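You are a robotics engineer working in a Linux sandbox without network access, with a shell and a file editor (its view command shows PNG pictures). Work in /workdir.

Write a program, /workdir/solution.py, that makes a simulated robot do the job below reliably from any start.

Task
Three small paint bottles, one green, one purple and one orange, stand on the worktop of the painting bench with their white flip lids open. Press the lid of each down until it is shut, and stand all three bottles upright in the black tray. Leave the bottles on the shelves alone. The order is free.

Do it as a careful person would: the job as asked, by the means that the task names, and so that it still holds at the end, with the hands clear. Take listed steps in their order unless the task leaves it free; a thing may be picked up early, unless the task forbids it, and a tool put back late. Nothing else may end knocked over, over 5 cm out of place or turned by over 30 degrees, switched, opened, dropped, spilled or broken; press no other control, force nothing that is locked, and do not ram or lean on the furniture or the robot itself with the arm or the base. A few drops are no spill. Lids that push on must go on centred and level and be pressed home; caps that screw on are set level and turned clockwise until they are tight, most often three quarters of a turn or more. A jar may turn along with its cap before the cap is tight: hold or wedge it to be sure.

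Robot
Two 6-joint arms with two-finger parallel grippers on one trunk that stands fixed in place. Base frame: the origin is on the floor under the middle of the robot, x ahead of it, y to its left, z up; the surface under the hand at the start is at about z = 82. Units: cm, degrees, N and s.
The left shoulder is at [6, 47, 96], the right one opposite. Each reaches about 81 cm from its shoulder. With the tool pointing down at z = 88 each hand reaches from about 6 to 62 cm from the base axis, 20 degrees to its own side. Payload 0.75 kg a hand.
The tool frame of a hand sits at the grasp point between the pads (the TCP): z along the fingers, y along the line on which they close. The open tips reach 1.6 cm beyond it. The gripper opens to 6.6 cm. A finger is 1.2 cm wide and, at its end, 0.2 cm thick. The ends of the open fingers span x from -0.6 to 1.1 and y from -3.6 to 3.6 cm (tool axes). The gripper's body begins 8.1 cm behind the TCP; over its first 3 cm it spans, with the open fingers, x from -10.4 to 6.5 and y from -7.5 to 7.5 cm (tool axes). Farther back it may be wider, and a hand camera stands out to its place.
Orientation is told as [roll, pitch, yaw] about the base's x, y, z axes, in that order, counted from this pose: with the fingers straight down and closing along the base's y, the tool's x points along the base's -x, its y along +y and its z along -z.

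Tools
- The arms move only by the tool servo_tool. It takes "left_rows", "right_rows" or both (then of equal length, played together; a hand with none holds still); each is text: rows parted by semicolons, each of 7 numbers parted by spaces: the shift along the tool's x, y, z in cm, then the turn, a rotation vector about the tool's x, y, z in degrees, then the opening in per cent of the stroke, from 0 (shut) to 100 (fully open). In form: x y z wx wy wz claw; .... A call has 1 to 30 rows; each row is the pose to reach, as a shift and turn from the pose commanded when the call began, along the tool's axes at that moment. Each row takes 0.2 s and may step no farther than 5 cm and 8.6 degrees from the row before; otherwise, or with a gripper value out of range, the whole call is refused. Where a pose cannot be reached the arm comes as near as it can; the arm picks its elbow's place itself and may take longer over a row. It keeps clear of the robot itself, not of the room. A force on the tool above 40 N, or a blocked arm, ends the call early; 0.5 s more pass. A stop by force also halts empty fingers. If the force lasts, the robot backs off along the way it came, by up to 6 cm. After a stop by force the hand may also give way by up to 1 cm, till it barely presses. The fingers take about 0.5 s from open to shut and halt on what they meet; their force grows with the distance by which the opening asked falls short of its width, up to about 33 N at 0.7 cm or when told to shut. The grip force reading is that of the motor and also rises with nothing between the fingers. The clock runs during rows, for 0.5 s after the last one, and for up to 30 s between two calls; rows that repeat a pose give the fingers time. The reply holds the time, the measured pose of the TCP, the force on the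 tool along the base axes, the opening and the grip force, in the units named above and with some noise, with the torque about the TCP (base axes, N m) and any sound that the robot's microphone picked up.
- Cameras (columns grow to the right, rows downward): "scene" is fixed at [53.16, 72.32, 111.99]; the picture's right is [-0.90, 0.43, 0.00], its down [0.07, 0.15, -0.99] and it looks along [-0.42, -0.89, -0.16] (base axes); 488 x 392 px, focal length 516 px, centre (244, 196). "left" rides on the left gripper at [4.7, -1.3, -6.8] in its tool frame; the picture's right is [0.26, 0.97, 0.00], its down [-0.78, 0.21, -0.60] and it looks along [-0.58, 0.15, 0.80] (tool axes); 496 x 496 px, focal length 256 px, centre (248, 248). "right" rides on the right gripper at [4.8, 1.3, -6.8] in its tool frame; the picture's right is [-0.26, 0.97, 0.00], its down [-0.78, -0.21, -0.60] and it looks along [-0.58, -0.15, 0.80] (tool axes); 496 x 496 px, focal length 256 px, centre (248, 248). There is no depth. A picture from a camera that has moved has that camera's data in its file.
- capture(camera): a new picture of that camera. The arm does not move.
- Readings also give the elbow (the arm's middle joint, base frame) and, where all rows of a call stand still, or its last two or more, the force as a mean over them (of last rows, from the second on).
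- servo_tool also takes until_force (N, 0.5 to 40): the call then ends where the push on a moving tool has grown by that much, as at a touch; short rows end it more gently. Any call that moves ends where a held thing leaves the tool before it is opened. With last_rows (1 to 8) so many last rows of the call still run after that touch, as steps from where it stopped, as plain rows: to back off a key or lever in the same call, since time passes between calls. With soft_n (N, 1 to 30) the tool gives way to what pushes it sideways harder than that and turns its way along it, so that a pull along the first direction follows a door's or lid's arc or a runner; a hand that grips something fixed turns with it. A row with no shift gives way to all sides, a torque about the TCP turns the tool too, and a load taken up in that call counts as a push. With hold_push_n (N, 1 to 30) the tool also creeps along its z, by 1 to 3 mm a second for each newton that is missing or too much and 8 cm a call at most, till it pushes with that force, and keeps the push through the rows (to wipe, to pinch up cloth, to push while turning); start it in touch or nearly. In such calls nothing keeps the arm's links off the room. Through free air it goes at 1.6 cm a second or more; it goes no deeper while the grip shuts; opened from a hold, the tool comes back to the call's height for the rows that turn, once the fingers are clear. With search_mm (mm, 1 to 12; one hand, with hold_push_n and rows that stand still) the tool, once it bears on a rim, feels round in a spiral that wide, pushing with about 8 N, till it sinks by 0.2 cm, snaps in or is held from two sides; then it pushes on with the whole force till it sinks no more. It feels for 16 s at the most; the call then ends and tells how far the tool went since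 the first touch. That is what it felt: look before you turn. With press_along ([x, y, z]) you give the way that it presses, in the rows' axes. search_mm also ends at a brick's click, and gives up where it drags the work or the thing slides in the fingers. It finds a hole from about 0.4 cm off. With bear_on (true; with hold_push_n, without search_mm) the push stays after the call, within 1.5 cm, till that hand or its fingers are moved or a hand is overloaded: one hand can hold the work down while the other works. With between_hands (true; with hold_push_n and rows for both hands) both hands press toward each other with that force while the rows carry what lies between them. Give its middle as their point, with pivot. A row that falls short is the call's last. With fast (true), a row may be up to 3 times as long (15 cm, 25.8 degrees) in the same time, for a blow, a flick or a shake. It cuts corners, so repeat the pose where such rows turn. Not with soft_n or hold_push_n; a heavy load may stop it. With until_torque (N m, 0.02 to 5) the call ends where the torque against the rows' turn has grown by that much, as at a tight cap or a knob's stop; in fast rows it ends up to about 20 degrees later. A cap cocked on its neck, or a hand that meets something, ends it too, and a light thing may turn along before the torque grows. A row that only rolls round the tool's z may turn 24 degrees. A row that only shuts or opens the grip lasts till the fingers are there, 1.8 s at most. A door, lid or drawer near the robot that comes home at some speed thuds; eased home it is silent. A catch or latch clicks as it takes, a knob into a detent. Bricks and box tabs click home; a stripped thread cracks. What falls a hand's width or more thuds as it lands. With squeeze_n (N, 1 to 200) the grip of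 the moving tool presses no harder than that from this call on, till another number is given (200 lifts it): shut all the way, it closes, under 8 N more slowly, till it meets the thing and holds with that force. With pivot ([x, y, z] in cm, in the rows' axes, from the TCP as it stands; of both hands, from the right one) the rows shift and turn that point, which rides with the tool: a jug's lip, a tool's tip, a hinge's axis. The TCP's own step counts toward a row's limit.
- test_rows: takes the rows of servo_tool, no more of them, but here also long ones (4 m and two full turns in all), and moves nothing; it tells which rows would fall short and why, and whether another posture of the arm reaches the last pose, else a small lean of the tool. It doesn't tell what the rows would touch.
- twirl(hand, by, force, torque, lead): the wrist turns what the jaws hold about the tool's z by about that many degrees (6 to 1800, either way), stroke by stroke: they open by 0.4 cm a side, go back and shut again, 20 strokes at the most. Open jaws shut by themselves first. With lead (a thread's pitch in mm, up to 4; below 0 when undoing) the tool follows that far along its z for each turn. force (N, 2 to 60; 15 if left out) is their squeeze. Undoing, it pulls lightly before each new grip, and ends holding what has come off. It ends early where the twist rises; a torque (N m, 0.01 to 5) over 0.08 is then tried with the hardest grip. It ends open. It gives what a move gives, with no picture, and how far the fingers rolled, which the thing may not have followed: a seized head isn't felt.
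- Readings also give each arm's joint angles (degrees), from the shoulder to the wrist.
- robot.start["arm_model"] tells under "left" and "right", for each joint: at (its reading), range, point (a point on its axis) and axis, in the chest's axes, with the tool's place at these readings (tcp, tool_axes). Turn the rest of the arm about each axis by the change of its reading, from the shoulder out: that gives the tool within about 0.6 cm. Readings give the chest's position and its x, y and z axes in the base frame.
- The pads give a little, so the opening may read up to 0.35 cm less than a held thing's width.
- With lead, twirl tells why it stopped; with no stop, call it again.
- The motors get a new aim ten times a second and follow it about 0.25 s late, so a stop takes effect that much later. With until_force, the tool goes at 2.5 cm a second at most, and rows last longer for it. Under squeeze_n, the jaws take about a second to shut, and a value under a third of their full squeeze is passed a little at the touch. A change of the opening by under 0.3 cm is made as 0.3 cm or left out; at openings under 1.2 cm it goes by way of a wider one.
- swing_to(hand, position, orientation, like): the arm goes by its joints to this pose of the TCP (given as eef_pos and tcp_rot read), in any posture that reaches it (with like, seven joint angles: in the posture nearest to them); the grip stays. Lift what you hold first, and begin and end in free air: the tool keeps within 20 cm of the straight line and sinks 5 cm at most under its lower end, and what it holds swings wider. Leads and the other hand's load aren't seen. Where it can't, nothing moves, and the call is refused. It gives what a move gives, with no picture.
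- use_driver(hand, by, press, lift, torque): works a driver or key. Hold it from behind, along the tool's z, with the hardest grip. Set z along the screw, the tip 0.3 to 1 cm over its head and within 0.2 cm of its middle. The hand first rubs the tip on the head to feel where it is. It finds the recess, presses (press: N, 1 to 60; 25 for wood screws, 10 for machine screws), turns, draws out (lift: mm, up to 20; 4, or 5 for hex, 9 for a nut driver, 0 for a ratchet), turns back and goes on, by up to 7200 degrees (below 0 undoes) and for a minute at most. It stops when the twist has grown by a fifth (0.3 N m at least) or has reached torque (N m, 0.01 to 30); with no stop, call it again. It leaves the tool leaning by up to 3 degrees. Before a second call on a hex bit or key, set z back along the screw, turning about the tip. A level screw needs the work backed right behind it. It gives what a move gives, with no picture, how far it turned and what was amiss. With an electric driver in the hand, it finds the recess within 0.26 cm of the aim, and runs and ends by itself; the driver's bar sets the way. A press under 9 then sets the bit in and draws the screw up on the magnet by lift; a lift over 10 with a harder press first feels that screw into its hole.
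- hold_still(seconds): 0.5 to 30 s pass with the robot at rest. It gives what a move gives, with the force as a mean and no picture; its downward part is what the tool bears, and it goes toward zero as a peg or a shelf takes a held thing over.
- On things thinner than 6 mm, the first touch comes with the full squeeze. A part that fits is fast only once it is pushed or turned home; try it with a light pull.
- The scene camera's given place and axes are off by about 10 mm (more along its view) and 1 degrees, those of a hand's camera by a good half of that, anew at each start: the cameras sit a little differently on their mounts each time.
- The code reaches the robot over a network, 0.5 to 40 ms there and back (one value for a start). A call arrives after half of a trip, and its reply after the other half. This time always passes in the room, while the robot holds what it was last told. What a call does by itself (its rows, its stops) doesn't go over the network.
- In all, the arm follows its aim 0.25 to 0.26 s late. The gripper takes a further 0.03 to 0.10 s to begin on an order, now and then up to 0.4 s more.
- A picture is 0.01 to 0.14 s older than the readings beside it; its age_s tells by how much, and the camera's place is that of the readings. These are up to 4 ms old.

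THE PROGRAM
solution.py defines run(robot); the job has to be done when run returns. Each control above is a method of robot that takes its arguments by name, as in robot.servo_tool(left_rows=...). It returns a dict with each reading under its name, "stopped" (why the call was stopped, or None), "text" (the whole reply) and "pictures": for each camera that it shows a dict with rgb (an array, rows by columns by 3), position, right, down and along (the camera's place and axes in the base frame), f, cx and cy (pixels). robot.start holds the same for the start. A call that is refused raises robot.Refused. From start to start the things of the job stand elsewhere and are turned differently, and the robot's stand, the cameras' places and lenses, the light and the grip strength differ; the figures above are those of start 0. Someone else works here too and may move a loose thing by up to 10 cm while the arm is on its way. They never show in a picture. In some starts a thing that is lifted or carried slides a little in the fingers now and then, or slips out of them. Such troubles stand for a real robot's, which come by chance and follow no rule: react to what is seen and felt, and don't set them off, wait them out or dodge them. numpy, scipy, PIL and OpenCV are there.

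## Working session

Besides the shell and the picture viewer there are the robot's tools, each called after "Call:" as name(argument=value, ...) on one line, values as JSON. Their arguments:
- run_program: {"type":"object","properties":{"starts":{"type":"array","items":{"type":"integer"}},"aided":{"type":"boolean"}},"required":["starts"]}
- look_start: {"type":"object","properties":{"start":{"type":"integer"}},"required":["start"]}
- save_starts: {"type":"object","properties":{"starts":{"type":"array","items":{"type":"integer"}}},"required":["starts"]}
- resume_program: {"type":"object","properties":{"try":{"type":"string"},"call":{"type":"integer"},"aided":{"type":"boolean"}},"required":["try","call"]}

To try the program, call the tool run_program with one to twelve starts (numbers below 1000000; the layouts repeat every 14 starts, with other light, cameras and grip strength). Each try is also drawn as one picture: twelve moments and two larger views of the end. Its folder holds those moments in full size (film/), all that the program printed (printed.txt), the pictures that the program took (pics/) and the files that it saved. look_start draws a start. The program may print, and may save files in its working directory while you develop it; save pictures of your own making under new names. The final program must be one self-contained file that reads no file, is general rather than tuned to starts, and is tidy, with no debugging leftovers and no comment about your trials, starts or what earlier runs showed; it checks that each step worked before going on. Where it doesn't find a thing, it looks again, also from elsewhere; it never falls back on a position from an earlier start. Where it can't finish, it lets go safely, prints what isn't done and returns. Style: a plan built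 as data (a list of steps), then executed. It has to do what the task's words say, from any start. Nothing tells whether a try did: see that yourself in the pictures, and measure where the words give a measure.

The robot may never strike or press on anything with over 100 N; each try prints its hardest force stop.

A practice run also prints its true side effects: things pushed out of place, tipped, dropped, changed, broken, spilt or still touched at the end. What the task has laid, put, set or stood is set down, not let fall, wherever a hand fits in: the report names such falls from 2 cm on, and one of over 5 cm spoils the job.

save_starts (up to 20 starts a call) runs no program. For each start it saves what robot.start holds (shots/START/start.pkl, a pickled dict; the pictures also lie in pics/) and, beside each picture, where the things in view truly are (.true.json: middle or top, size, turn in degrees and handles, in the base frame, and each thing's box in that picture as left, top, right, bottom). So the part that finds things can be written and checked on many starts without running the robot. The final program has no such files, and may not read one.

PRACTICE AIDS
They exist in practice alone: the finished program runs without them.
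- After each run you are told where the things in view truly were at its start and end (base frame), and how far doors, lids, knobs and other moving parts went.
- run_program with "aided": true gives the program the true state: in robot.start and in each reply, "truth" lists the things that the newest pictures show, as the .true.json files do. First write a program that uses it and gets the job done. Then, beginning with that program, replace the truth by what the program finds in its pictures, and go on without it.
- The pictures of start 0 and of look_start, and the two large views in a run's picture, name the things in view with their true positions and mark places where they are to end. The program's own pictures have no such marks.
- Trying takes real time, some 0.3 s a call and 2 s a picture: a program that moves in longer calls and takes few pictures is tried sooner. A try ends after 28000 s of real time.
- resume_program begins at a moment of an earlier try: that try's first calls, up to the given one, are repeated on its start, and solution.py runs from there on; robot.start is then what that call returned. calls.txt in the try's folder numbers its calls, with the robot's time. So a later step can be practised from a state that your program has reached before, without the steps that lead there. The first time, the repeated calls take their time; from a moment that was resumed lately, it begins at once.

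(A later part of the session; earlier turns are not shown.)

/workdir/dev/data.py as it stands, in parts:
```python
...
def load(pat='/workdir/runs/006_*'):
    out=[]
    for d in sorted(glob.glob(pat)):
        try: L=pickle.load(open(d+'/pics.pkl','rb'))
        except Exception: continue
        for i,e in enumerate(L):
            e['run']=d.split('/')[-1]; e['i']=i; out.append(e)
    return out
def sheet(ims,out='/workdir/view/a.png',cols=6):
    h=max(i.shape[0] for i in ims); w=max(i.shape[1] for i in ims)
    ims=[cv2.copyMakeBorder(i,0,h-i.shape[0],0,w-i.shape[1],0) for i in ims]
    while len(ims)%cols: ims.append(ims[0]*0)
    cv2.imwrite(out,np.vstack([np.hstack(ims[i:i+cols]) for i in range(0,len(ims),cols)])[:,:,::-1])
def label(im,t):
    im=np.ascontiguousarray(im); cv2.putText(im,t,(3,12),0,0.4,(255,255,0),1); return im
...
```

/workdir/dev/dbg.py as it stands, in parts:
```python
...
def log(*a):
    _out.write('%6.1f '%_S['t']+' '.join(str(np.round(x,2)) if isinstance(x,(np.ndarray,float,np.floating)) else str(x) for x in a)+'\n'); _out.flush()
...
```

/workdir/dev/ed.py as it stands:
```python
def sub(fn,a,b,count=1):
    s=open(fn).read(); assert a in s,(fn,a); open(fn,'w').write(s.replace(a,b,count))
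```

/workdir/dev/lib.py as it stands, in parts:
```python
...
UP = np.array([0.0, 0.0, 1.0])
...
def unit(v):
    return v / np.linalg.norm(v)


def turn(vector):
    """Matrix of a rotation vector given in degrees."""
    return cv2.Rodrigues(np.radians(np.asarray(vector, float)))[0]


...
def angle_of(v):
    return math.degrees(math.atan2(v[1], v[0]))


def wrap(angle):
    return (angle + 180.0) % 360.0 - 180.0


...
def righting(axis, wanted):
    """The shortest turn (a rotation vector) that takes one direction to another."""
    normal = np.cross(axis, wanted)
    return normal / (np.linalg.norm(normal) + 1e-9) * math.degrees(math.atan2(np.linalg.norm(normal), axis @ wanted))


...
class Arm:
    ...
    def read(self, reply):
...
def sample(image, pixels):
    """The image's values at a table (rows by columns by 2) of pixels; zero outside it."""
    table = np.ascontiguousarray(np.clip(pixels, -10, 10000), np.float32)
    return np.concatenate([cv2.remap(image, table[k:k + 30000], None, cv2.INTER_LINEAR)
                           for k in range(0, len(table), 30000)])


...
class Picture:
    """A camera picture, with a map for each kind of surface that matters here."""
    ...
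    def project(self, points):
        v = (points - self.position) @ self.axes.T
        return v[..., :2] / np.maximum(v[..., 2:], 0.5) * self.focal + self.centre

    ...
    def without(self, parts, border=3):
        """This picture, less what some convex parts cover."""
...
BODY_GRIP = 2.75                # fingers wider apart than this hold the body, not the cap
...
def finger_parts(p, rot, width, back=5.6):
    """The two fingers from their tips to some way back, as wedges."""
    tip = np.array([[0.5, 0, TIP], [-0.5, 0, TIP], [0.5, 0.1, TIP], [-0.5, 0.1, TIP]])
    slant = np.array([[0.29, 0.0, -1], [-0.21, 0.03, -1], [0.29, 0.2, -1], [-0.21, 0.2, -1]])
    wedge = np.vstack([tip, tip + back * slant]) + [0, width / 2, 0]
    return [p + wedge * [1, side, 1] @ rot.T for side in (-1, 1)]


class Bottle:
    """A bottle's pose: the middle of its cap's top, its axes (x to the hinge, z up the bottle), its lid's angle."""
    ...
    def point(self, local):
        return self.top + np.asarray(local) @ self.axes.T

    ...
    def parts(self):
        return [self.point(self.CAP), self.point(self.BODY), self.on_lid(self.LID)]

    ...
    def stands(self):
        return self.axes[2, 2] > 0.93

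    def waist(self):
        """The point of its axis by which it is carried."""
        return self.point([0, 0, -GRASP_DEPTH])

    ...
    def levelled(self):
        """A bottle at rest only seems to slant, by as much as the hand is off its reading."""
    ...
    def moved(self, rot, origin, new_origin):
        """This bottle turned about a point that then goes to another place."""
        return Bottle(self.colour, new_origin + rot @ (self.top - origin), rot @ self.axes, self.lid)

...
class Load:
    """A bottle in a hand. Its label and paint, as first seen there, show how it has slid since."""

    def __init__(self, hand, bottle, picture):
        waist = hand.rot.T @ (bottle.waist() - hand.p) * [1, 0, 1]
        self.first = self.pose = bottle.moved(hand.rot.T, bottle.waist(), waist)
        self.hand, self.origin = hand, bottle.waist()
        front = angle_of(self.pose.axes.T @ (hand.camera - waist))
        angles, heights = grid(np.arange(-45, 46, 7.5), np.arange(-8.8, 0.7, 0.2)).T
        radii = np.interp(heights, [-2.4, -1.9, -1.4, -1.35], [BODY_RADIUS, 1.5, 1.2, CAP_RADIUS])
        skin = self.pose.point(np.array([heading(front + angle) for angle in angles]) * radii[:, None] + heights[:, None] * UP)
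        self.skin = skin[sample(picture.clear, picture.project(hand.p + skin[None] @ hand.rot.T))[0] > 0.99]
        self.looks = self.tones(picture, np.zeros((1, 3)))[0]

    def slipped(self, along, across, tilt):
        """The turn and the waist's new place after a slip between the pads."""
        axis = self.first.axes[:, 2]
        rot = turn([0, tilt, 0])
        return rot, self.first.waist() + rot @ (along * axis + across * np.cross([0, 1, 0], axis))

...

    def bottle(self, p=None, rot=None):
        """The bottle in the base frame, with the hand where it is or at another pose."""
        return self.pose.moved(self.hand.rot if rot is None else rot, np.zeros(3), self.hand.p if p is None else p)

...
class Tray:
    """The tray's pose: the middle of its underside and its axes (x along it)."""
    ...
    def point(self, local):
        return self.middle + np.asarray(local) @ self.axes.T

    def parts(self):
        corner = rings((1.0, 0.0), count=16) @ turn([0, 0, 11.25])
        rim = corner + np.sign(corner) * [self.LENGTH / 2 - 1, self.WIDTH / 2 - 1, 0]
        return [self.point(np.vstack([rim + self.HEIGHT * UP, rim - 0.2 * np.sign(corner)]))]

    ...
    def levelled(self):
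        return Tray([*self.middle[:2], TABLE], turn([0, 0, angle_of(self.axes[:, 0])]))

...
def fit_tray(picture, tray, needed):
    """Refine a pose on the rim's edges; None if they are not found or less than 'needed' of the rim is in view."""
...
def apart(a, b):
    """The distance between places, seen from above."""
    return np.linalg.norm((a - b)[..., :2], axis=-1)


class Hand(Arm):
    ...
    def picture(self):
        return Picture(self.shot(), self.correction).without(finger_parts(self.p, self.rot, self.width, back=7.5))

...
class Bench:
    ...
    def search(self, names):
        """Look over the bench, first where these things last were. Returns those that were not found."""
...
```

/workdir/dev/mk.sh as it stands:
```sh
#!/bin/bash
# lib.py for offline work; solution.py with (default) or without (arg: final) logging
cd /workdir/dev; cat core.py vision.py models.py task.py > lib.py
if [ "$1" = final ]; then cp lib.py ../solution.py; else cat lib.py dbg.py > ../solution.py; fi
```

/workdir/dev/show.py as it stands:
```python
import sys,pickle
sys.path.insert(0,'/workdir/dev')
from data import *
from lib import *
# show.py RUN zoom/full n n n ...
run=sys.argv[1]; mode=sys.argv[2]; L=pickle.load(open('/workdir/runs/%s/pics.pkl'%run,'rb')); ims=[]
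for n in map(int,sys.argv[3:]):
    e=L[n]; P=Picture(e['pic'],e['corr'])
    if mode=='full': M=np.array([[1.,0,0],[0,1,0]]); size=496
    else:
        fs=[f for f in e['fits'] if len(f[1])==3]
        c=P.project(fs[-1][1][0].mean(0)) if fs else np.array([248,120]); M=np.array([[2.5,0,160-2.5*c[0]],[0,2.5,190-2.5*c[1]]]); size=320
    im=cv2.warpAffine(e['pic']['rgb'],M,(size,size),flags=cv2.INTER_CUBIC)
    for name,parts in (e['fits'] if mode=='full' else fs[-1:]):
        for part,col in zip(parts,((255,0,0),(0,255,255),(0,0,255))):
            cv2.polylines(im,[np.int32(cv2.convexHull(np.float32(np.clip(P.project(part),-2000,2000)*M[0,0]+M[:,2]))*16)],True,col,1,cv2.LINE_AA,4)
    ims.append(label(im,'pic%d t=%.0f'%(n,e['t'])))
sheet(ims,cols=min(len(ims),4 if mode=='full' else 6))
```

```bash
cd /workdir/runs/016_start134; grep -v find_ log.txt | grep -v '   \. ' | cut -c1-170 | awk '$1>80' | grep -v 'load pic' | grep -n 'INJ\|!!\|>> \|record_tray\|clear_in\|carry' | head -130
```

```text
2:  83.2 >> shut_lid  green
3:  83.2 >> press  <green [40.8 14.6 91.1] h74 lid44 tilt0>
6:  96.6 >> put_in_tray  green
7:  96.6 >> inspect_tray  green
8:  99.8    record_tray  pic17 <tray [35.  -4.7 82.3] 139 s0.00> -> None 0.0s
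9:  99.8 !! INJECT tray [-3.21  1.58  0.  ]
10:  99.8 >> carry  <green [41.  14.5 91.1] h75 lid0 tilt0> 
11:  99.8    carry  <green [41.  14.5 91.1] h75 lid0 tilt0>  -> (left R(yaw-43 lean10)) 0.1s
12:  99.8 >> pick  left <green [41.  14.5 91.1] h75 lid0 tilt0> R(yaw-43 lean10)
15: 118.3    record_tray  pic23 <tray [32.8 -2.  82.2] 140 s0.00> -> None 0.0s
16: 118.3    clear_in_tray  pic23 [33.6 -1.  82.4] -> True 0.0s
17: 118.3 >> set_down  [33.6 -1.  82.4]
18: 127.3 >> confirm  green
19: 127.3 >> inspect  green
21: 135.9 >> make_ready  purple
22: 135.9 >> inspect  purple
24: 139.7 >> shut_lid  purple
25: 139.7 >> fold  <purple [ 44.  -24.2  91.3] h126 lid96 tilt0>
30: 162.2 !! INJECT before fold purple [-1.51  8.36  0.  ]
31: 162.2 >> fold  <purple [ 42.  -16.5  90.6] h126 lid72 tilt0>
34: 164.0 !! fold the purple bottle is not where it was
35: 164.0 !! shut_lid the purple bottle is not where it was
36: 164.0 >> recover 
37: 169.4 >> make_ready  purple
38: 169.4 >> inspect  purple
40: 174.4 >> shut_lid  purple
41: 174.4 >> fold  <purple [ 44.2 -24.   91.5] h127 lid78 tilt0>
46: 195.6 >> fold  <purple [ 43.9 -24.6  90.9] h126 lid62 tilt0>
51: 214.0 >> press  <purple [ 44.  -24.7  90.8] h125 lid42 tilt0>
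54: 228.7 >> put_in_tray  purple
55: 228.7 >> inspect_tray  purple
56: 231.5    record_tray  pic39 <tray [34.1 -2.8 81.7] 132 s0.00> -> None 0.0s
58: 231.5 >> carry  <purple [ 44.3 -24.1  91.1] h123 lid0 tilt0> 
59: 231.5    carry  <purple [ 44.3 -24.1  91.1] h123 lid0 tilt0>  -> (right R(yaw31 lean10)) 0.0s
60: 231.5 >> pick  right <purple [ 44.3 -24.1  91.1] h123 lid0 tilt0> R(yaw31 lean10)
64: 252.8    record_tray  pic45 <tray [34.9 -2.2 82.9] 132 s0.00> -> None 0.0s
65: 252.8 !! clear_in_tray the spot in the tray is not free
66: 252.8 !! carry the spot in the tray is not free
67: 252.8 !! put_in_tray the spot in the tray is not free
68: 252.8 >> recover 
69: 252.8 >> put_back 
70: 259.0 >> set_down  [ 44.7 -24.6  82. ]
71: 269.7 >> make_ready  orange
72: 269.7 >> inspect  orange
74: 275.2 >> shut_lid  orange
75: 275.2 >> fold  <orange [36.2 27.5 91.3] h143 lid99 tilt0>
80: 297.4 >> fold  <orange [36.5 27.8 91.3] h143 lid71 tilt0>
85: 316.1 >> press  <orange [35.5 28.6 91.3] h142 lid51 tilt0>
88: 329.1 >> put_in_tray  orange
89: 329.1 >> inspect_tray  orange
90: 335.2    record_tray  pic56 <tray [34.9 -4.7 82.2] 139 s0.00> -> None 0.0s
92: 335.2 !! INJECT before carry orange [ 4.82 -4.9   0.  ]
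93: 335.2 >> carry  <orange [40.1 24.  91.1] h142 lid0 tilt0> 
94: 335.2    carry  <orange [40.1 24.  91.1] h142 lid0 tilt0>  -> (left R(yaw-34 lean10)) 0.5s
95: 335.2 >> pick  left <orange [40.1 24.  91.1] h142 lid0 tilt0> R(yaw-34 lean10)
97: 339.5 !! pick the orange bottle is not where it was
98: 339.5 !! carry the orange bottle is not where it was
99: 339.5 !! put_in_tray the orange bottle is not where it was
100: 339.5 >> recover 
101: 344.9 >> make_ready  orange
102: 344.9 >> inspect  orange
104: 348.6 >> shut_lid  orange
105: 348.6 >> put_in_tray  orange
106: 348.6 >> inspect_tray  orange
107: 352.3 >> search  (tray)
108: 360.8    record_tray  pic61 <tray [33.9 -2.1 81.9] 132 s0.00> -> None 0.0s
109: 369.2    record_tray  pic62 <tray [34.9 -4.3 81.8] 140 s0.00> -> None 0.0s
111: 369.2 >> carry  <orange [35.  28.6 91.1] h46 lid0 tilt0> 
112: 369.2    carry  <orange [35.  28.6 91.1] h46 lid0 tilt0>  -> (left R(yaw-62 lean35)) 0.8s
113: 369.2 >> pick  left <orange [35.  28.6 91.1] h46 lid0 tilt0> R(yaw-62 lean35)
118: 396.7    clear_in_tray  pic70 [40.  -5.  82.4] -> True 0.1s
119: 396.7 >> set_down  [40.  -5.  82.4]
120: 405.6 >> confirm  orange
121: 405.6 >> inspect  orange
123: 414.1 >> make_ready  purple
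124: 414.1 >> inspect  purple
126: 417.4 >> shut_lid  purple
127: 417.4 >> put_in_tray  purple
128: 417.4 >> inspect_tray  purple
129: 421.8    record_tray  pic73 <tray [34.3 -2.4 82.1] 132 s0.00> -> None 0.0s
132: 421.8 >> carry  <purple [ 46.  -25.8  90.9] h30 lid-0 tilt0> 
133: 421.8    carry  <purple [ 46.  -25.8  90.9] h30 lid-0 tilt0>  -> (right R(yaw28 lean10)) 0.1s
134: 421.8 >> pick  right <purple [ 46.  -25.8  90.9] h30 lid-0 tilt0> R(yaw28 lean10)
139: 443.9    record_tray  pic80 <tray [34.9 -3.9 81.5] 131 s0.00> -> None 0.0s
140: 443.9    clear_in_tray  pic80 [27.8  0.6 82.4] -> False 0.1s
143: 450.9    record_tray  pic82 <tray [35.8 -2.5 81.2] 131 s0.00> -> None 0.0s
144: 450.9    clear_in_tray  pic82 [ 37.2 -10.7  82.4] -> False 0.1s
145: 450.9 !! carry no spot for the purple bottle can be reached
146: 450.9 !! put_in_tray no spot for the purple bottle can be reached
147: 450.9 >> recover 
148: 450.9 >> put_back 
149: 457.5 >> set_down  [ 46.5 -25.8  82. ]
150: 472.2 >> make_ready  purple
151: 472.2 >> inspect  purple
153: 475.6 >> shut_lid  purple
154: 475.6 >> put_in_tray  purple
155: 475.6 >> inspect_tray  purple
156: 478.8    record_tray  pic86 <tray [34.2 -2.3 82.1] 131 s0.00> -> None 0.0s
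159: 478.8 >> carry  <purple [ 46.6 -25.4  91.2] h-169 lid-1 tilt0> 
160: 478.8    carry  <purple [ 46.6 -25.4  91.2] h-169 lid-1 tilt0>  -> (right R(yaw28 lean10)) 0.1s
161: 478.8 >> pick  right <purple [ 46.6 -25.4  91.2] h-169 lid-1 tilt0> R(yaw28 lean10)
166: 501.0    record_tray  pic93 <tray [34.9 -3.9 81.5] 131 s0.00> -> None 0.0s
167: 501.0    clear_in_tray  pic93 [27.7  0.7 82.4] -> False 0.1s
170: 511.6    record_tray  pic96 <tray [35.4 -2.6 82.1] 131 s0.00> -> None 0.0s
171: 511.6    clear_in_tray  pic96 [ 37.2 -10.7  82.4] -> False 0.1s
172: 511.6 !! carry no spot for the purple bottle can be reached
173: 511.6 !! put_in_tray no spot for the purple bottle can be reached
174: 511.6 >> recover 
175: 511.6 >> put_back 
176: 517.8 >> set_down  [ 47.1 -25.9  82. ]
177: 532.9 >> make_ready  purple
178: 532.9 >> inspect  purple
180: 536.7 >> shut_lid  purple
181: 536.7 >> put_in_tray  purple
182: 536.7 >> inspect_tray  purple
183: 540.2    record_tray  pic100 <tray [34.1 -2.4 82.1] 132 s0.00> -> None 0.0s
186: 540.2 >> carry  <purple [ 46.9 -25.3  91.4] h121 lid-1 tilt0> 
187: 540.2    carry  <purple [ 46.9 -25.3  91.4] h121 lid-1 tilt0>  -> (right R(yaw28 lean10)) 0.1s
188: 540.2 >> pick  right <purple [ 46.9 -25.3  91.4] h121 lid-1 tilt0> R(yaw28 lean10)
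193: 562.2    record_tray  pic107 <tray [35.  -3.9 81.5] 131 s0.00> -> None 0.0s
194: 562.2    clear_in_tray  pic107 [27.6  0.7 82.4] -> False 0.1s
197: 569.6    record_tray  pic109 <tray [35.7 -2.8 82. ] 130 s0.00> -> None 0.0s
198: 569.6    clear_in_tray  pic109 [35.8 -9.1 82.4] -> False 0.1s
199: 569.6 !! carry no spot for the purple bottle can be reached
200: 569.6 !! put_in_tray no spot for the purple bottle can be reached
201: 569.6 >> recover 
202: 569.6 >> put_back 
203: 576.1 >> set_down  [ 47.5 -26.1  82. ]
204: 591.5 >> make_ready  purple
205: 591.5 >> inspect  purple
```

```bash
cd /workdir/dev; cat > t22.py <<'E'
import sys,re,glob,pickle
import numpy as np
from lib import *
np.set_printoptions(suppress=True,precision=1)
errs=[]
for d in sorted(sum([glob.glob('/workdir/runs/%s*'%a) for a in sys.argv[1:]],[])):
    L=pickle.load(open(d+'/pics.pkl','rb'))
    T=[t for e in L for t in e.get('truth') or [] if 'size' in t and abs(t['size'][0]-22)<.1][-1]
    lines=open(d+'/log.txt').read().split('\n'); tr=None; s=''
    for i,l in enumerate(lines):
        m=re.search(r'record_tray  pic(\d+) <tray \[([^]]*)\] (-?\d+)',l)
        if m: tr=Tray(np.array(m[2].split(),float),turn([0,0,float(m[3])])); tt=float(l.split()[0]); pic=m[1]
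        m=re.search(r'>> set_down  \[([^]]*)\]',l)
        if m:
            sp=np.array(m[1].split(),float)
            if sp[2]<82.2: continue
            fresh=abs(float(l.split()[0])-tt)<0.1
            for k in lines[i+1:]:
                if '>>' in k: break
                mm=re.findall(r'btl \[([^]]*)\]',k)
                if mm:
                    c=[np.array(x.split(','),float) for x in mm]; true=min(c,key=lambda x:apart(x,sp))
            yaw=T['yaw']; yaw+=180*(abs(wrap(yaw-angle_of(tr.axes[:,0])))>90)
            a=((sp-tr.middle)@tr.axes)[:2]; b=((true-np.array(T['centre']))@turn([0,0,yaw]))[:2]
            s+=' | %s>%s%s'%(a,b,'' if fresh else ' stale'); errs.append((*(b-a),fresh))
    print(d.split('/')[-1],s)
errs=np.array(errs)
for f in (1,0): e=np.abs(errs[errs[:,2]==f][:,:2]); print(f,len(e),np.percentile(e,[50,90,100],axis=0).T)
E
python t22.py 014 015 016; python show.py 016_start134 full 23 45 80 82
```

```text
014_start102  | [ 0.  -2.8]>[ 1.  -1.1] stale | [6.6 2.8]>[6.5 3. ] | [-6.7  2.9]>[-6.2  3.4]
014_start104  | [-0.  -2.4]>[ 0.1 -2.2] | [-6.6  3.4]>[-6.4  3.4] | [6.4 3.4]>[6.1 3.4]
014_start106  | [ 0.  -2.2]>[-0.5 -1.5] | [7.3 2.4]>[8.1 2.4] | [-6.6  2.7]>[-5.7  4.1] stale
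014_start107  | [-0.  -2.8]>[-0.8 -2.7] stale | [6.2 3.3]>[5.7 3.3] | [-6.8  2.6]>[-6.9  2.2]
014_start108  | [-0.3  2.9]>[-0.8  3.2] | [-7.  -2.3]>[-7.  -2.1] | [ 6.4 -2.3]>[ 6.1 -2.3]
014_start109  | [-0.3  2.4]>[-0.   1.7] | [-6.5 -2.9]>[-6.6 -2.8] | [ 6.3 -3.4]>[ 6.4 -3.9]
014_start11  | [ 6.6 -3.1]>[ 6.8 -3.3] | [-6.7  0.1]>[-6.5 -0.1] | [2.2 2.8]>[2.2 2.3]
014_start110  | [-6.1  0.6]>[-5.8  0.1] | [ 2.  -2.9]>[ 3.4 -3.2] | [6.8 2.6]>[6.3 2.1]
015_start112  | [-0.  -2.8]>[ 1.5 -3.7] stale | [-6.2 -0.5]>[-5.9 -1.1] | [6.6 2.8]>[6.6 2.5]
015_start113  | [-6.2 -2.3]>[-5.6 -2.3] | [0.1 3. ]>[-0.1  3. ] | [ 6.5 -2.6]>[ 6.5 -2.6]
015_start114  | [-0.  -2.8]>[ 0.5 -4.3] stale | [6.6 2.4]>[6.9 1.8] | [-6.8  0.1]>[-7.1  0.1]
015_start115  | [-0.  -2.8]>[ 1.9 -0.6] stale | [-6.  -2.1]>[-5.7 -1.6] | [7.1 2.1]>[7.7 1.9]
015_start117  | [-6.3 -1.7]>[-5.9 -1.1] | [ 6.8 -2.5]>[ 6.9 -2.6] | [0.  3.1]>[-0.3  3.7]
015_start119  | [-6.9 -3.4]>[-7.1 -3.1] | [-2.8  3. ]>[-3.2  3.1] | [6.3 0.9]>[5.9 1.1]
015_start125  | [-6.6  0.4]>[-6.5  0.3] | [2.3 3.2]>[2.2 2.8] | [ 6.6 -2.6]>[ 6.8 -2.9]
016_start126  | [-6.5 -0.3]>[-6.4 -0.4] | [ 2.3 -2.8]>[ 2.  -3.6] stale | [7.8 3.3]>[7.5 3. ]
016_start128  | [-5.7  5.4]>[-4.9  3.6] stale | [ 0.1 -3.3]>[-0.3 -3.9] | [ 6.9 -0.5]>[ 7.4 -1.3]
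016_start130  | [-6.9 -2. ]>[-6.3 -1.4] | [ 2.2 -2.9]>[ 3.4 -2. ] stale | [7.3 3.7]>[7.2 3.5]
016_start132  | [-1.1  2.4]>[-0.9  3. ] stale | [-6.8 -2.5]>[-6.8 -2.5] | [6.4 0.4]>[5.9 0.6]
016_start134  | [ 0.  -1.3]>[ 2.7 -0.7] | [-4.4 -2.7]>[-4.7 -2. ] stale
1 48 [[0.3 0.6 2.7]
 [0.2 0.6 0.8]]
0 11 [[0.8 1.5 1.9]
 [0.9 1.8 2.2]]
```

View /workdir/view/a.png

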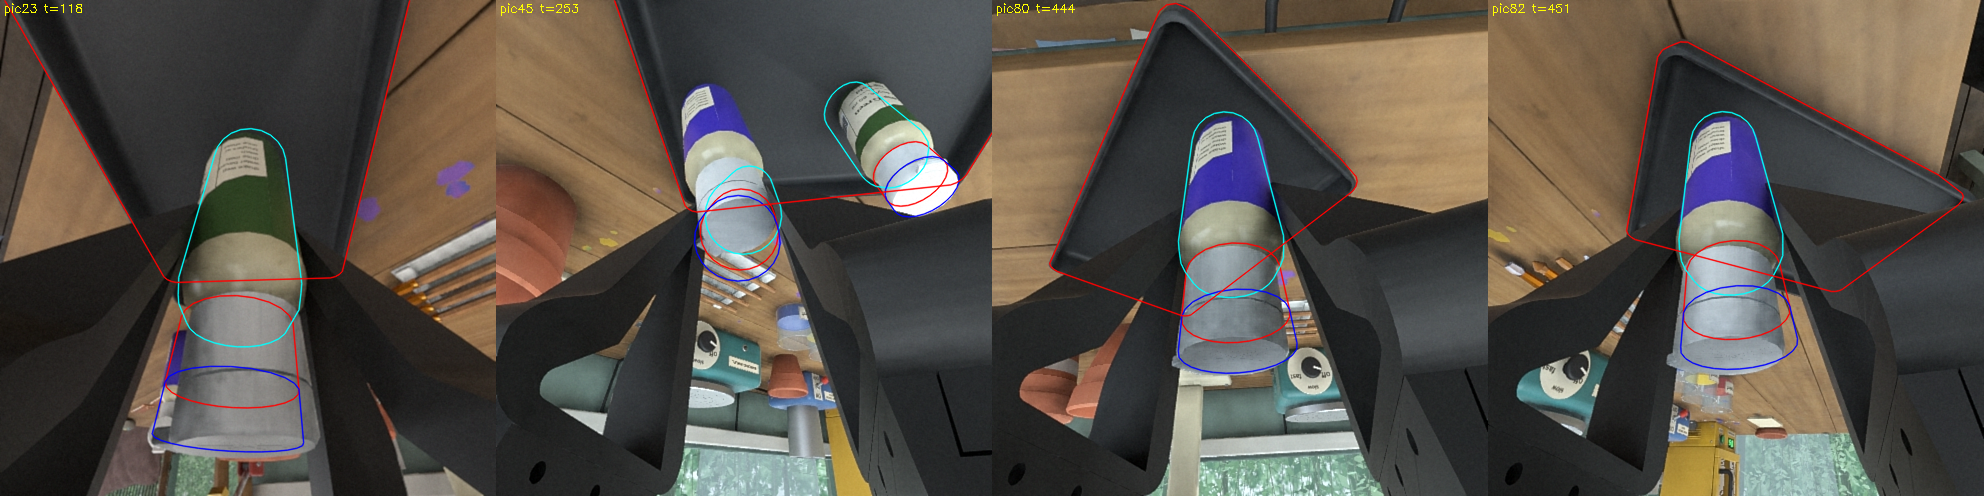

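```bash
cd /workdir/runs/016_start134; grep -v find_ log.txt | awk '$1>240 && $1<270' | cut -c1-200; cd /workdir/dev;  python show.py 016_start134 full 42 43 44 45 46 47
```

```text
 241.8       . r [ 44.59 -24.47  87.92] [-0.1, -9.9, 31.4] w 5.1 f [1.1, 1.5, 5.9]  lid -0.0 btl [44.5, -24.4, 86.5] tilt 0 h 131.0 
 243.9       . r [ 44.58 -24.6   87.73] [-0.1, -10.0, 31.5] w 3.15 f [-1.4, -1.3, 4.9]  lid -0.0 btl [44.5, -24.4, 86.5] tilt 0 h 131.0 
 245.8       . r [ 44.64 -24.61  92.03] [0.0, -9.8, 31.4] w 3.15 f [1.5, 1.3, -11.1]  lid -0.0 btl [44.6, -24.5, 90.8] tilt 0 h 131.0 
 245.8    load pic43 slip [-0.07  0.05  1.25] match 0.97 <purple [ 44.8 -24.5  95.3] h122 lid-0 tilt1>
 249.4       . r [ 41.57 -16.14  92.21] [-0.1, -10.6, 40.9] w 2.56 f [-11.5, -11.4, -1.6]  lid 0.0 btl [41.9, -16.8, 86.8] tilt 12 h 161.0 
 249.4    load pic44 slip [-3.76  0.15  6.13] match 0.5 <purple [ 41.5 -16.2  91.9] h132 lid-0 tilt6>
 252.8       . r [38.71 -7.39 95.78] [-0.2, -11.1, 50.7] w 2.56 f [-11.9, -15.1, -4.6]  lid 0.0 btl [39.3, -7.9, 90.3] tilt 12 h 170.0 
 252.8    load pic45 slip [ -3.37   0.05 -26.12] match 0.51 <purple [38.9 -7.2 95.8] h141 lid-0 tilt27>
 252.8    track  pic45 green 2.5 -> <green [34.6 -0.2 92.4] h33 lid-0 tilt0> 0.0s
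 252.8    record_tray  pic45 <tray [34.9 -2.2 82.9] 132 s0.00> -> None 0.0s
 252.8 !! clear_in_tray the spot in the tray is not free
 252.8 !! carry the spot in the tray is not free
 252.8 !! put_in_tray the spot in the tray is not free
 252.8 >> recover 
 252.8 >> put_back 
 256.2       . r [ 40.74 -16.62  95.1 ] [-0.1, -11.3, 40.6] w 2.56 f [12.9, 13.3, -1.1]  lid 0.1 btl [41.2, -17.2, 89.7] tilt 12 h 161.0 
 259.0       . r [ 43.13 -25.37  94.96] [0.2, -10.9, 30.4] w 2.56 f [-12.4, -6.2, -3.4]  lid 0.1 btl [43.4, -26.1, 89.6] tilt 12 h 151.0 
 259.0    load pic46 slip [-3.57  0.3   5.5 ] match 0.51 <purple [ 42.9 -25.5  94.8] h121 lid-0 tilt5>
 259.0 >> set_down  [ 44.7 -24.6  82. ]
 261.1       . r [ 44.73 -24.51  92.24] [0.1, -15.5, 30.0] w 2.56 f [0.9, 2.3, 5.4]  lid 0.1 btl [45.3, -24.9, 86.9] tilt 12 h 151.0 
 262.9       . r [ 45.31 -24.28  92.06] [-0.1, -17.4, 30.4] w 2.53 f [2.3, 0.8, 17.2]  lid 0.7 btl [45.6, -24.8, 86.8] tilt 11 h 153.0 
 263.8       . r [ 45.33 -24.28  92.08] [-0.1, -17.5, 30.4] w 2.53 f [-4.6, -3.1, -5.5]  lid 0.8 btl [45.6, -24.8, 86.8] tilt 11 h 153.0 
 265.4       . r [ 45.29 -24.23  92.12] [-0.1, -17.5, 30.5] w 5.24 f [0.0, -2.0, -2.5]  lid 0.0 btl [45.9, -25.2, 86.7] tilt 4 h 153.0 
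 269.7 >> make_ready  orange
 269.7 >> inspect  orange
```

View /workdir/view/a.png

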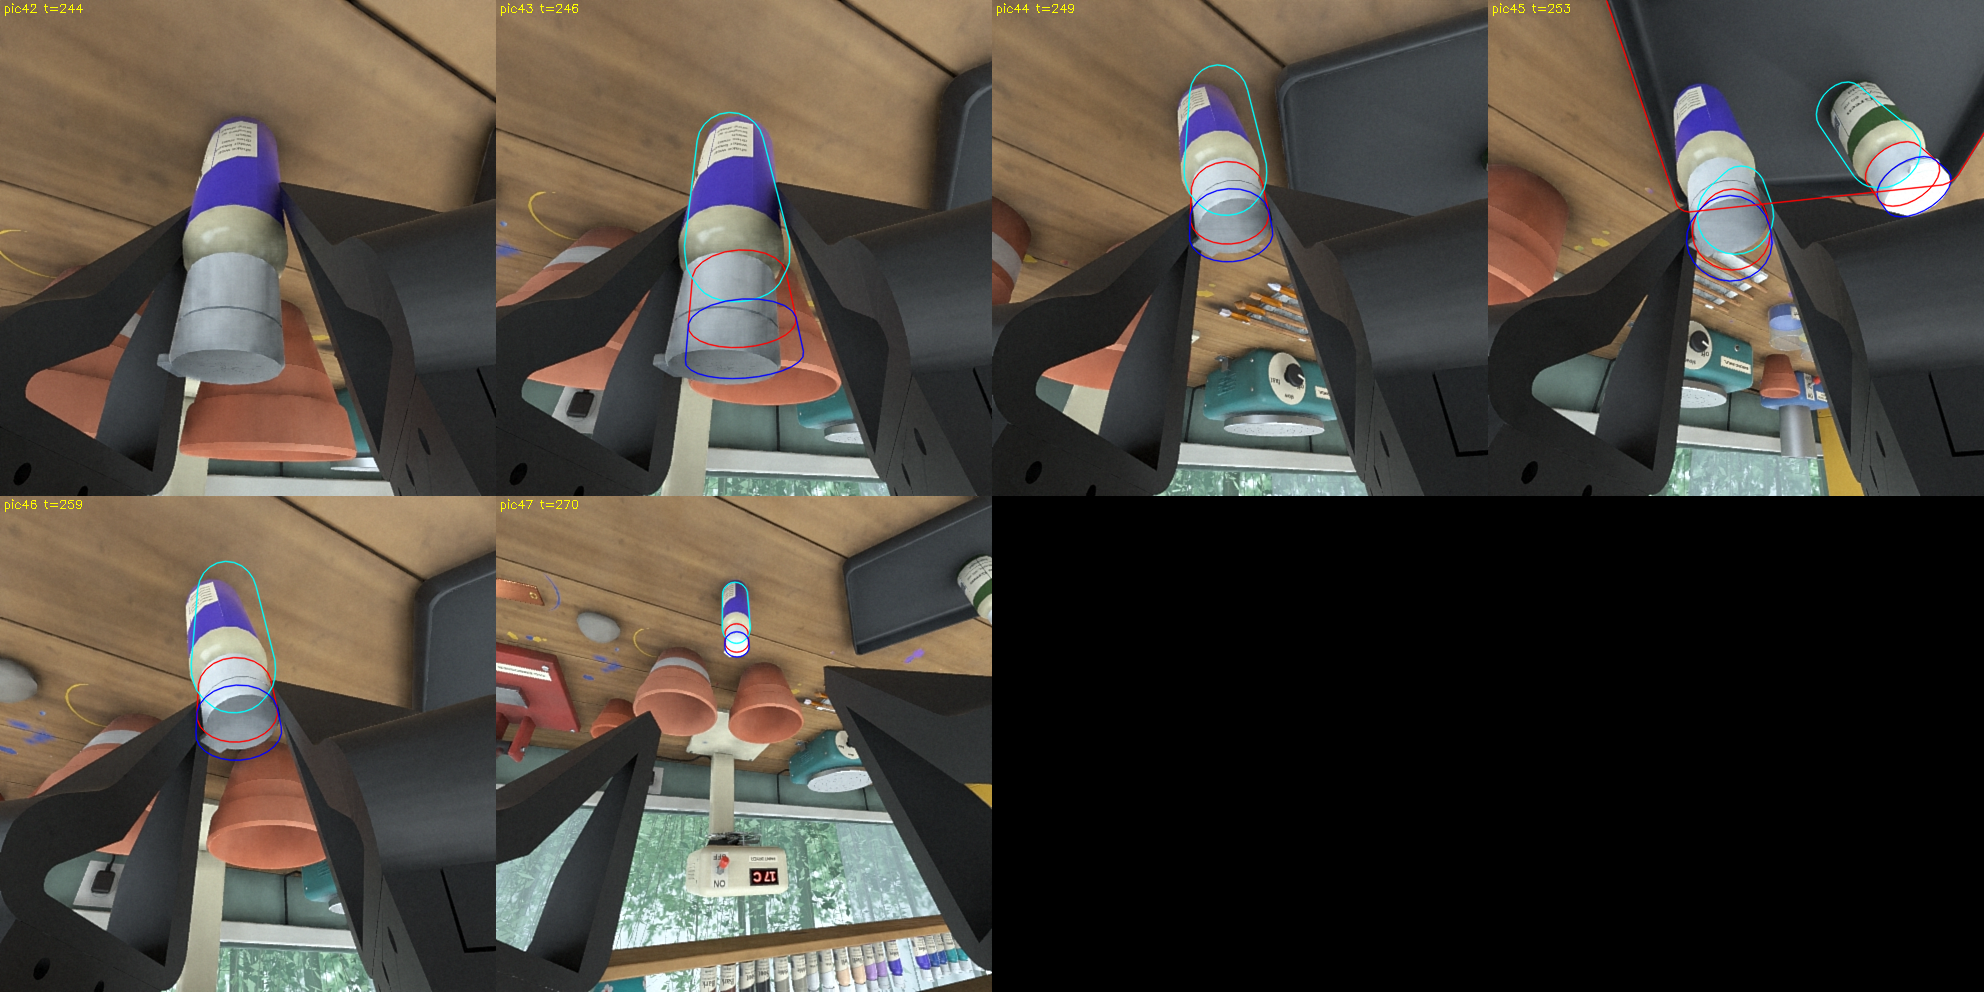

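```bash
cd /workdir/dev; cp models.py old/models_016.py; cp task.py old/task_016.py; python - <<'E'
from ed import sub
s=open('models.py').read()
a=s.index("    def slipped(self, along"); b=s.index("    def bottle(self, p=None")
new='''    def slipped(self, slips):
        """The turns and the waist's new places after slips: along, across, tilt between the pads, aside, twist."""
        axis, across = self.first.axes[:, 2], np.cross([0, 1, 0], self.first.axes[:, 2])
        swings = Rotation.from_rotvec(slips[:, 2:4] @ [[0, 1, 0], across], degrees=True)
        rots = swings * Rotation.from_rotvec(slips[:, 4:] * axis, degrees=True)
        return rots.as_matrix(), self.first.waist() - 0.8 * axis + swings.apply(slips[:, :2] @ [axis, across] + 0.8 * axis)

    def tones(self, picture, slips):
        rots, waists = self.slipped(slips)
        skins = waists[:, None] + (self.skin - self.first.waist()) @ rots.transpose(0, 2, 1)
        tones = sample(cv2.GaussianBlur(picture.tone, (0, 0), 2.0), picture.project(self.hand.p + skins @ self.hand.rot.T))
        tones = (tones - tones.mean(axis=1, keepdims=True)).reshape(len(slips), -1)
        return tones / (np.linalg.norm(tones, axis=1, keepdims=True) + 1e-6)

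    def is_held(self):
        return self.hand.width > 2.0

    def follow(self, picture):
        """Find how the bottle sits in the fingers now. Returns how well that matches the picture, up to 1."""
        middle, reach = np.array(self.SLIPS_BY_BODY if self.hand.width > BODY_GRIP else self.SLIPS_BY_CAP)
        random = np.random.default_rng(0)
        slips = np.vstack([np.zeros(5).clip(middle - reach, middle + reach), middle + reach * random.uniform(-1, 1, (4000, 5))])
        for size in np.geomspace(0.25, 0.02, 7):
            matches = self.tones(picture, slips) @ self.looks
            best = slips[np.argsort(np.abs(slips) @ [0.004, 0.02, 0.0005, 0.001, 0.0005] - matches)[:20]]
            slips = np.vstack([best, best.repeat(40, axis=0) + size * reach * random.normal(size=(800, 5))])
            slips = slips.clip(middle - reach, middle + reach)
        rots, waists = self.slipped(best)
        self.pose = self.first.moved(rots[0], self.first.waist(), waists[0])
        return matches.max()

'''
s=s[:a]+new+s[b:]
s=s.replace('''show how it has slid since."""

''','''show how it has slid since."""

    SLIPS_BY_BODY = (-1.0, 0, 0, 0, 0), (2.0, 0.9, 45, 4, 20)       # the middle and the reach of each kind of slip
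    SLIPS_BY_CAP = (-3.8, 0, 0, 0, 0), (1.2, 0.9, 35, 25, 45)

''').replace("np.zeros((1, 3)))[0]","np.zeros((1, 5)))[0]")
open('models.py','w').write(s)
E
./mk.sh; cat t14.py | head -20
cat > t23.py <<'E'
import sys,pickle,glob,time,types
import numpy as np
from lib import *
np.set_printoptions(suppress=True,precision=1,linewidth=200)
def from_parts(parts,colour='x'):
    cap=parts[0]; top=cap[:24].mean(0); z=unit(top-cap[24:].mean(0)); x=unit(cap[0]-top)
    return Bottle(colour,top,np.array([x,np.cross(z,x),z]).T,0.0)
def pic(e): return Picture(e['pic'],e['corr']).without(finger_parts(e['p'],e['rot'],e['width'],back=7.5))
def truth(e):
    B=[t for t in e['truth'] if 'bottle' in t['name'] and apart(np.array(t['centre']),e['p'])<4 and t['centre'][2]<100]
    Ld=[t for t in e['truth'] if 'lid' in t['name'] and apart(np.array(t['centre']),e['p'])<4 and t['centre'][2]<100]
    if not B or not Ld: return None
    c=np.array(B[0]['centre']); return c,unit(np.array(Ld[0]['centre'])-c)
def carries(d):
    L=pickle.load(open(d+'/pics.pkl','rb')); n=1
    isload=lambda e:any(f[0]=='load' for f in e['fits'])
    while n<len(L):
        if isload(L[n]) and not isload(L[n-1]) and not L[n-1]['fits'] and L[n-2]['fits']:
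            m=n
            while m<len(L) and isload(L[m]): m+=1
            yield L,n,m; n=m
        n+=1
if __name__=='__main__':
  rest=[]
  for d in sorted(sum([glob.glob('/workdir/runs/%s*'%a) for a in sys.argv[1:]],[])):
    for L,n,m in carries(d):
        e=L[n-1]; b=from_parts([f for f in L[n-2]['fits'] if f[0]=='track'][-1][1]).levelled()
        if not b.stands() or not e['truth']: continue
        h=types.SimpleNamespace(p=e['p'],rot=e['rot'],width=e['width'],camera=e['rot'].T@(np.array(e['pic']['position'])-e['p']))
        ld=Load(h,b,pic(e)); t0=truth(e)
        if t0 is None: continue
        z0=t0[0][2]-ld.bottle().point([0,0,-4.55])[2]
        for k in range(n,m):
            e=L[k]; h.p,h.rot,h.width=e['p'],e['rot'],e['width']; t=truth(e)
            if t is None: continue
            slid=abs(t[0][2]-h.p[2]-(t0[0][2]-L[n-1]['p'][2]))>0.9
            if not slid and (k+n)%4: continue
            tm=time.time(); mt=ld.follow(pic(e)); tm=time.time()-tm; B=ld.bottle(); old=from_parts([f for f in e['fits'] if f[0]=='load'][0][1])
            er=lambda B:(B.point([0,0,-4.55])[2]+z0-t[0][2],np.linalg.norm(righting(B.axes[:,2],t[1])))
            if slid: print(d.split('/')[-1],k,'w%.2f'%h.width,'true tilt %.0f'%np.linalg.norm(righting(t[1],UP)),'m%.2f'%mt,'new dz%.1f ang%.0f'%er(B),'old dz%.1f ang%.0f'%er(old),'%.1fs'%tm)
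            else: rest.append((mt,*er(B),*er(old)))
  np.set_printoptions(precision=2); print(len(rest),np.percentile(np.abs(rest),[0,50,90,100],axis=0))
E
time python t23.py 013 014 015 016
```

```text
from lib import *
import pickle,lib
np.set_printoptions(suppress=True,linewidth=170,precision=2)
def pic(run,n,cache={}):
    if run not in cache: cache.clear(); cache[run]=pickle.load(open('/workdir/runs/%s/pics.pkl'%run,'rb'))
    e=cache[run][n]; return Picture(e['pic'],e['corr']).without(finger_parts(e['p'],e['rot'],e['width'],back=7.5)),e
if __name__=='__main__':
  for n,top in ((59,[37.4,29,91]),(60,[35.3,26.6,90.8]),(64,[37.5,28.6,91.4]),(68,[36.5,28.5,90.6])):
    P,e=pic('010_start3',n); b=Bottle('orange',top,np.eye(3),0)
    s,b2=slide_bottle(P,b,3.0); print(n,s,b2.top)
    body=np.maximum(P.pale,P.paint['orange'])
    x,found=fit_outline(P,lambda x:b2.changed(x).parts(),[1,1,.8,3.5,3.5,12,.1],[P.pale,body,P.pale],(7,5,4,3,3)); print(x,found.tolist(),b2.changed(x).top)
  P,e=pic('010_start3',23); T=Tray([35.9,-10.4,82],turn([0,0,70]))
  V=P.without(e['fits'][0][1],14)
  for reaches in ((24,16,10,6,4,3),(48,32,20,12,6,4,3),(64,40,24,16,10,6,4,3)):
    x,found=fit_outline(V,lambda x:T.changed(x).parts(),[2,2,.7,3,3,6],[V.dark],reaches,outside=1-V.dark); print(reaches,x,found,T.changed(x).middle)
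013_start106 80 w3.10 true tilt 6 m0.41 new dz1.5 ang40 old dz2.2 ang41 1.2s
013_start106 81 w3.10 true tilt 6 m0.40 new dz1.5 ang40 old dz2.2 ang41 1.5s
014_start104 18 w3.03 true tilt 0 m0.97 new dz-0.1 ang1 old dz-0.3 ang2 1.5s
014_start104 19 w3.03 true tilt 1 m0.96 new dz-0.3 ang2 old dz-0.4 ang2 1.4s
014_start104 20 w3.03 true tilt 3 m0.96 new dz-0.2 ang2 old dz-0.3 ang2 1.4s
014_start104 50 w2.43 true tilt 3 m0.83 new dz-0.2 ang3 old dz-0.2 ang3 1.5s
014_start104 51 w2.43 true tilt 3 m0.84 new dz-0.3 ang3 old dz-0.1 ang3 1.3s
014_start108 34 w2.50 true tilt 3 m0.89 new dz-0.3 ang1 old dz-0.7 ang3 1.4s
014_start108 35 w2.50 true tilt 3 m0.89 new dz-0.3 ang1 old dz-0.9 ang3 1.3s
014_start11 19 w3.01 true tilt 2 m0.96 new dz0.1 ang1 old dz-0.0 ang2 1.3s
014_start11 20 w3.01 true tilt 3 m0.95 new dz0.0 ang2 old dz0.1 ang3 1.6s
014_start11 21 w3.01 true tilt 2 m0.96 new dz0.1 ang0 old dz-0.0 ang2 1.2s
015_start114 52 w3.02 true tilt 3 m0.91 new dz-0.1 ang1 old dz-0.3 ang3 1.2s
015_start114 53 w3.02 true tilt 2 m0.91 new dz-0.2 ang2 old dz0.3 ang2 1.4s
015_start114 54 w3.02 true tilt 2 m0.92 new dz-0.0 ang2 old dz-0.1 ang3 1.2s
015_start114 55 w3.02 true tilt 2 m0.90 new dz-0.1 ang1 old dz-0.3 ang2 1.2s
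015_start115 21 w3.02 true tilt 2 m0.94 new dz-0.1 ang1 old dz0.0 ang1 1.1s
015_start115 22 w3.02 true tilt 1 m0.92 new dz-0.2 ang2 old dz-0.1 ang1 1.3s
015_start115 23 w3.02 true tilt 1 m0.91 new dz-0.5 ang2 old dz-0.4 ang2 1.1s
015_start117 54 w2.63 true tilt 0 m0.85 new dz-0.4 ang0 old dz1.1 ang1 1.4s
015_start117 55 w2.63 true tilt 3 m0.88 new dz-0.2 ang1 old dz-0.4 ang3 1.2s
015_start117 56 w2.55 true tilt 3 m0.87 new dz-0.4 ang2 old dz-0.3 ang3 1.4s
016_start134 44 w2.56 true tilt 12 m0.73 new dz-0.7 ang5 old dz0.5 ang13 1.4s
016_start134 45 w2.56 true tilt 12 m0.73 new dz-0.6 ang5 old dz1.4 ang30 1.3s
016_start134 46 w2.56 true tilt 11 m0.77 new dz-0.8 ang5 old dz0.6 ang12 1.2s
016_start134 171 w2.49 true tilt 4 m0.76 new dz-0.7 ang3 old dz-0.5 ang1 1.2s
016_start134 172 w2.49 true tilt 4 m0.75 new dz-0.7 ang4 old dz-0.6 ang2 1.3s
80 [[0.9  0.   0.16 0.   0.32]
 [0.96 0.07 1.32 0.08 1.19]
 [0.98 0.2  2.71 0.19 2.86]
 [0.98 0.68 5.55 0.65 6.15]]
real	2m33.288s
user	3m16.240s
sys	0m21.798s
```

```bash
cd /workdir/dev; cat > t24.py <<'E'
import sys,re,glob,pickle
from t23 import *
errs=[]
for d in sorted(sum([glob.glob('/workdir/runs/%s*'%a) for a in sys.argv[1:]],[])):
    L=pickle.load(open(d+'/pics.pkl','rb'))
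    T=[t for e in L for t in e.get('truth') or [] if 'size' in t and abs(t['size'][0]-22)<.1][-1]
    lines=open(d+'/log.txt').read().split('\n'); tr=None; s=''; loads=[]
    for i,l in enumerate(lines):
        if '>> pick' in l: loads=[]; tr0=tr
        m=re.search(r'load pic(\d+)',l)
        if m: loads.append(int(m[1]))
        m=re.search(r'record_tray  pic(\d+) <tray \[([^]]*)\] (-?\d+)',l)
        if m: tr=Tray(np.array(m[2].split(),float),turn([0,0,float(m[3])])).levelled(); tt=float(l.split()[0])
        m=re.search(r'>> set_down  \[([^]]*)\]',l)
        if m:
            sp=np.array(m[1].split(),float)
            if sp[2]<82.2: continue
            fresh=abs(float(l.split()[0])-tt)<0.1
            for k in lines[i+1:]:
                if '>>' in k: break
                mm=re.findall(r'btl \[([^]]*)\]',k)
                if mm:
                    c=[np.array(x.split(','),float) for x in mm]; true=min(c,key=lambda x:apart(x,sp))
            yaw=T['yaw']; yaw+=180*(abs(wrap(yaw-angle_of(tr.axes[:,0])))>90)
            b=((true-np.array(T['centre']))@turn([0,0,yaw]))[:2]
            err=lambda t:((sp-t.middle)@t.axes)[:2]-b
            s=str(err(tr0)); cur=tr0; row=[np.linalg.norm(err(tr0))]
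            for n in loads:
                e=L[n]; V=pic(e).without([f for f in e['fits'] if f[0]=='load'][0][1],border=14)
                V=V.without([p for t in e['truth'] if 'bottle' in t['name'] and abs(t['centre'][2]-86.9)<.15 for p in Bottle('x',np.array(t['centre'])+[0,0,4.55],np.eye(3),0).parts()],border=20)
                f=fit_tray(V,cur,0.15 if n<loads[-1] else 0.02)
                if n==loads[-1]: row.append(np.linalg.norm(err(cur)))
                if f: cur=f.levelled()
                s+=' %d:%s'%(n,err(cur) if f else '-')
            row.append(np.linalg.norm(err(cur))); errs.append(row)
            if not fresh: print(d.split('/')[-1],s)
print(np.percentile(errs,[50,90,100],axis=0))
E
python t24.py 014 015 016; python show.py 015_start114 full 17 18 19 20
```

```text
014_start102 [-1.  -1.7] 20:- 21:- 22:-
014_start106 [-0.9 -1.4] 68:- 69:- 70:- 71:-
014_start107 [ 0.8 -0.1] 20:- 21:- 22:[0.2 0.7] 23:-
015_start112 [-1.5  0.9] 19:[1.7 1.6] 20:[0.8 0.6] 21:-
015_start114 [-0.5  1.5] 19:- 20:- 21:-
015_start115 [-1.9 -2.2] 21:- 22:- 23:-
016_start126 [0.3 0.8] 65:- 66:- 67:[0.4 0.4] 68:-
016_start128 [-0.7  1.8] 37:- 38:- 39:- 40:[-0.3  0.5] 41:-
016_start130 [-1.2 -0.9] 49:- 50:- 51:-
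016_start132 [-0.2 -0.6] 22:- 23:- 24:[-0.4 -0.2]
016_start134 [ 0.3 -0.7] 67:- 68:- 69:- 70:-
[[0.9 0.8 0.5]
 [1.7 1.6 1. ]
 [2.9 2.9 2.9]]
```

```bash
cd /workdir/dev; python - <<'E'
import pickle,sys
from data import *
from lib import *
ims=[]
for run,ns in (('015_start114',(19,20,21)),('015_start115',(22,23)),('014_start106',(70,71)),('016_start130',(51,))):
    L=pickle.load(open('/workdir/runs/%s/pics.pkl'%run,'rb'))
    for n in ns: ims.append(label(cv2.resize(L[n]['pic']['rgb'],(360,360)),run[4:]+' %d'%n))
sheet(ims,cols=4)
E
```

```text
(no output)
```

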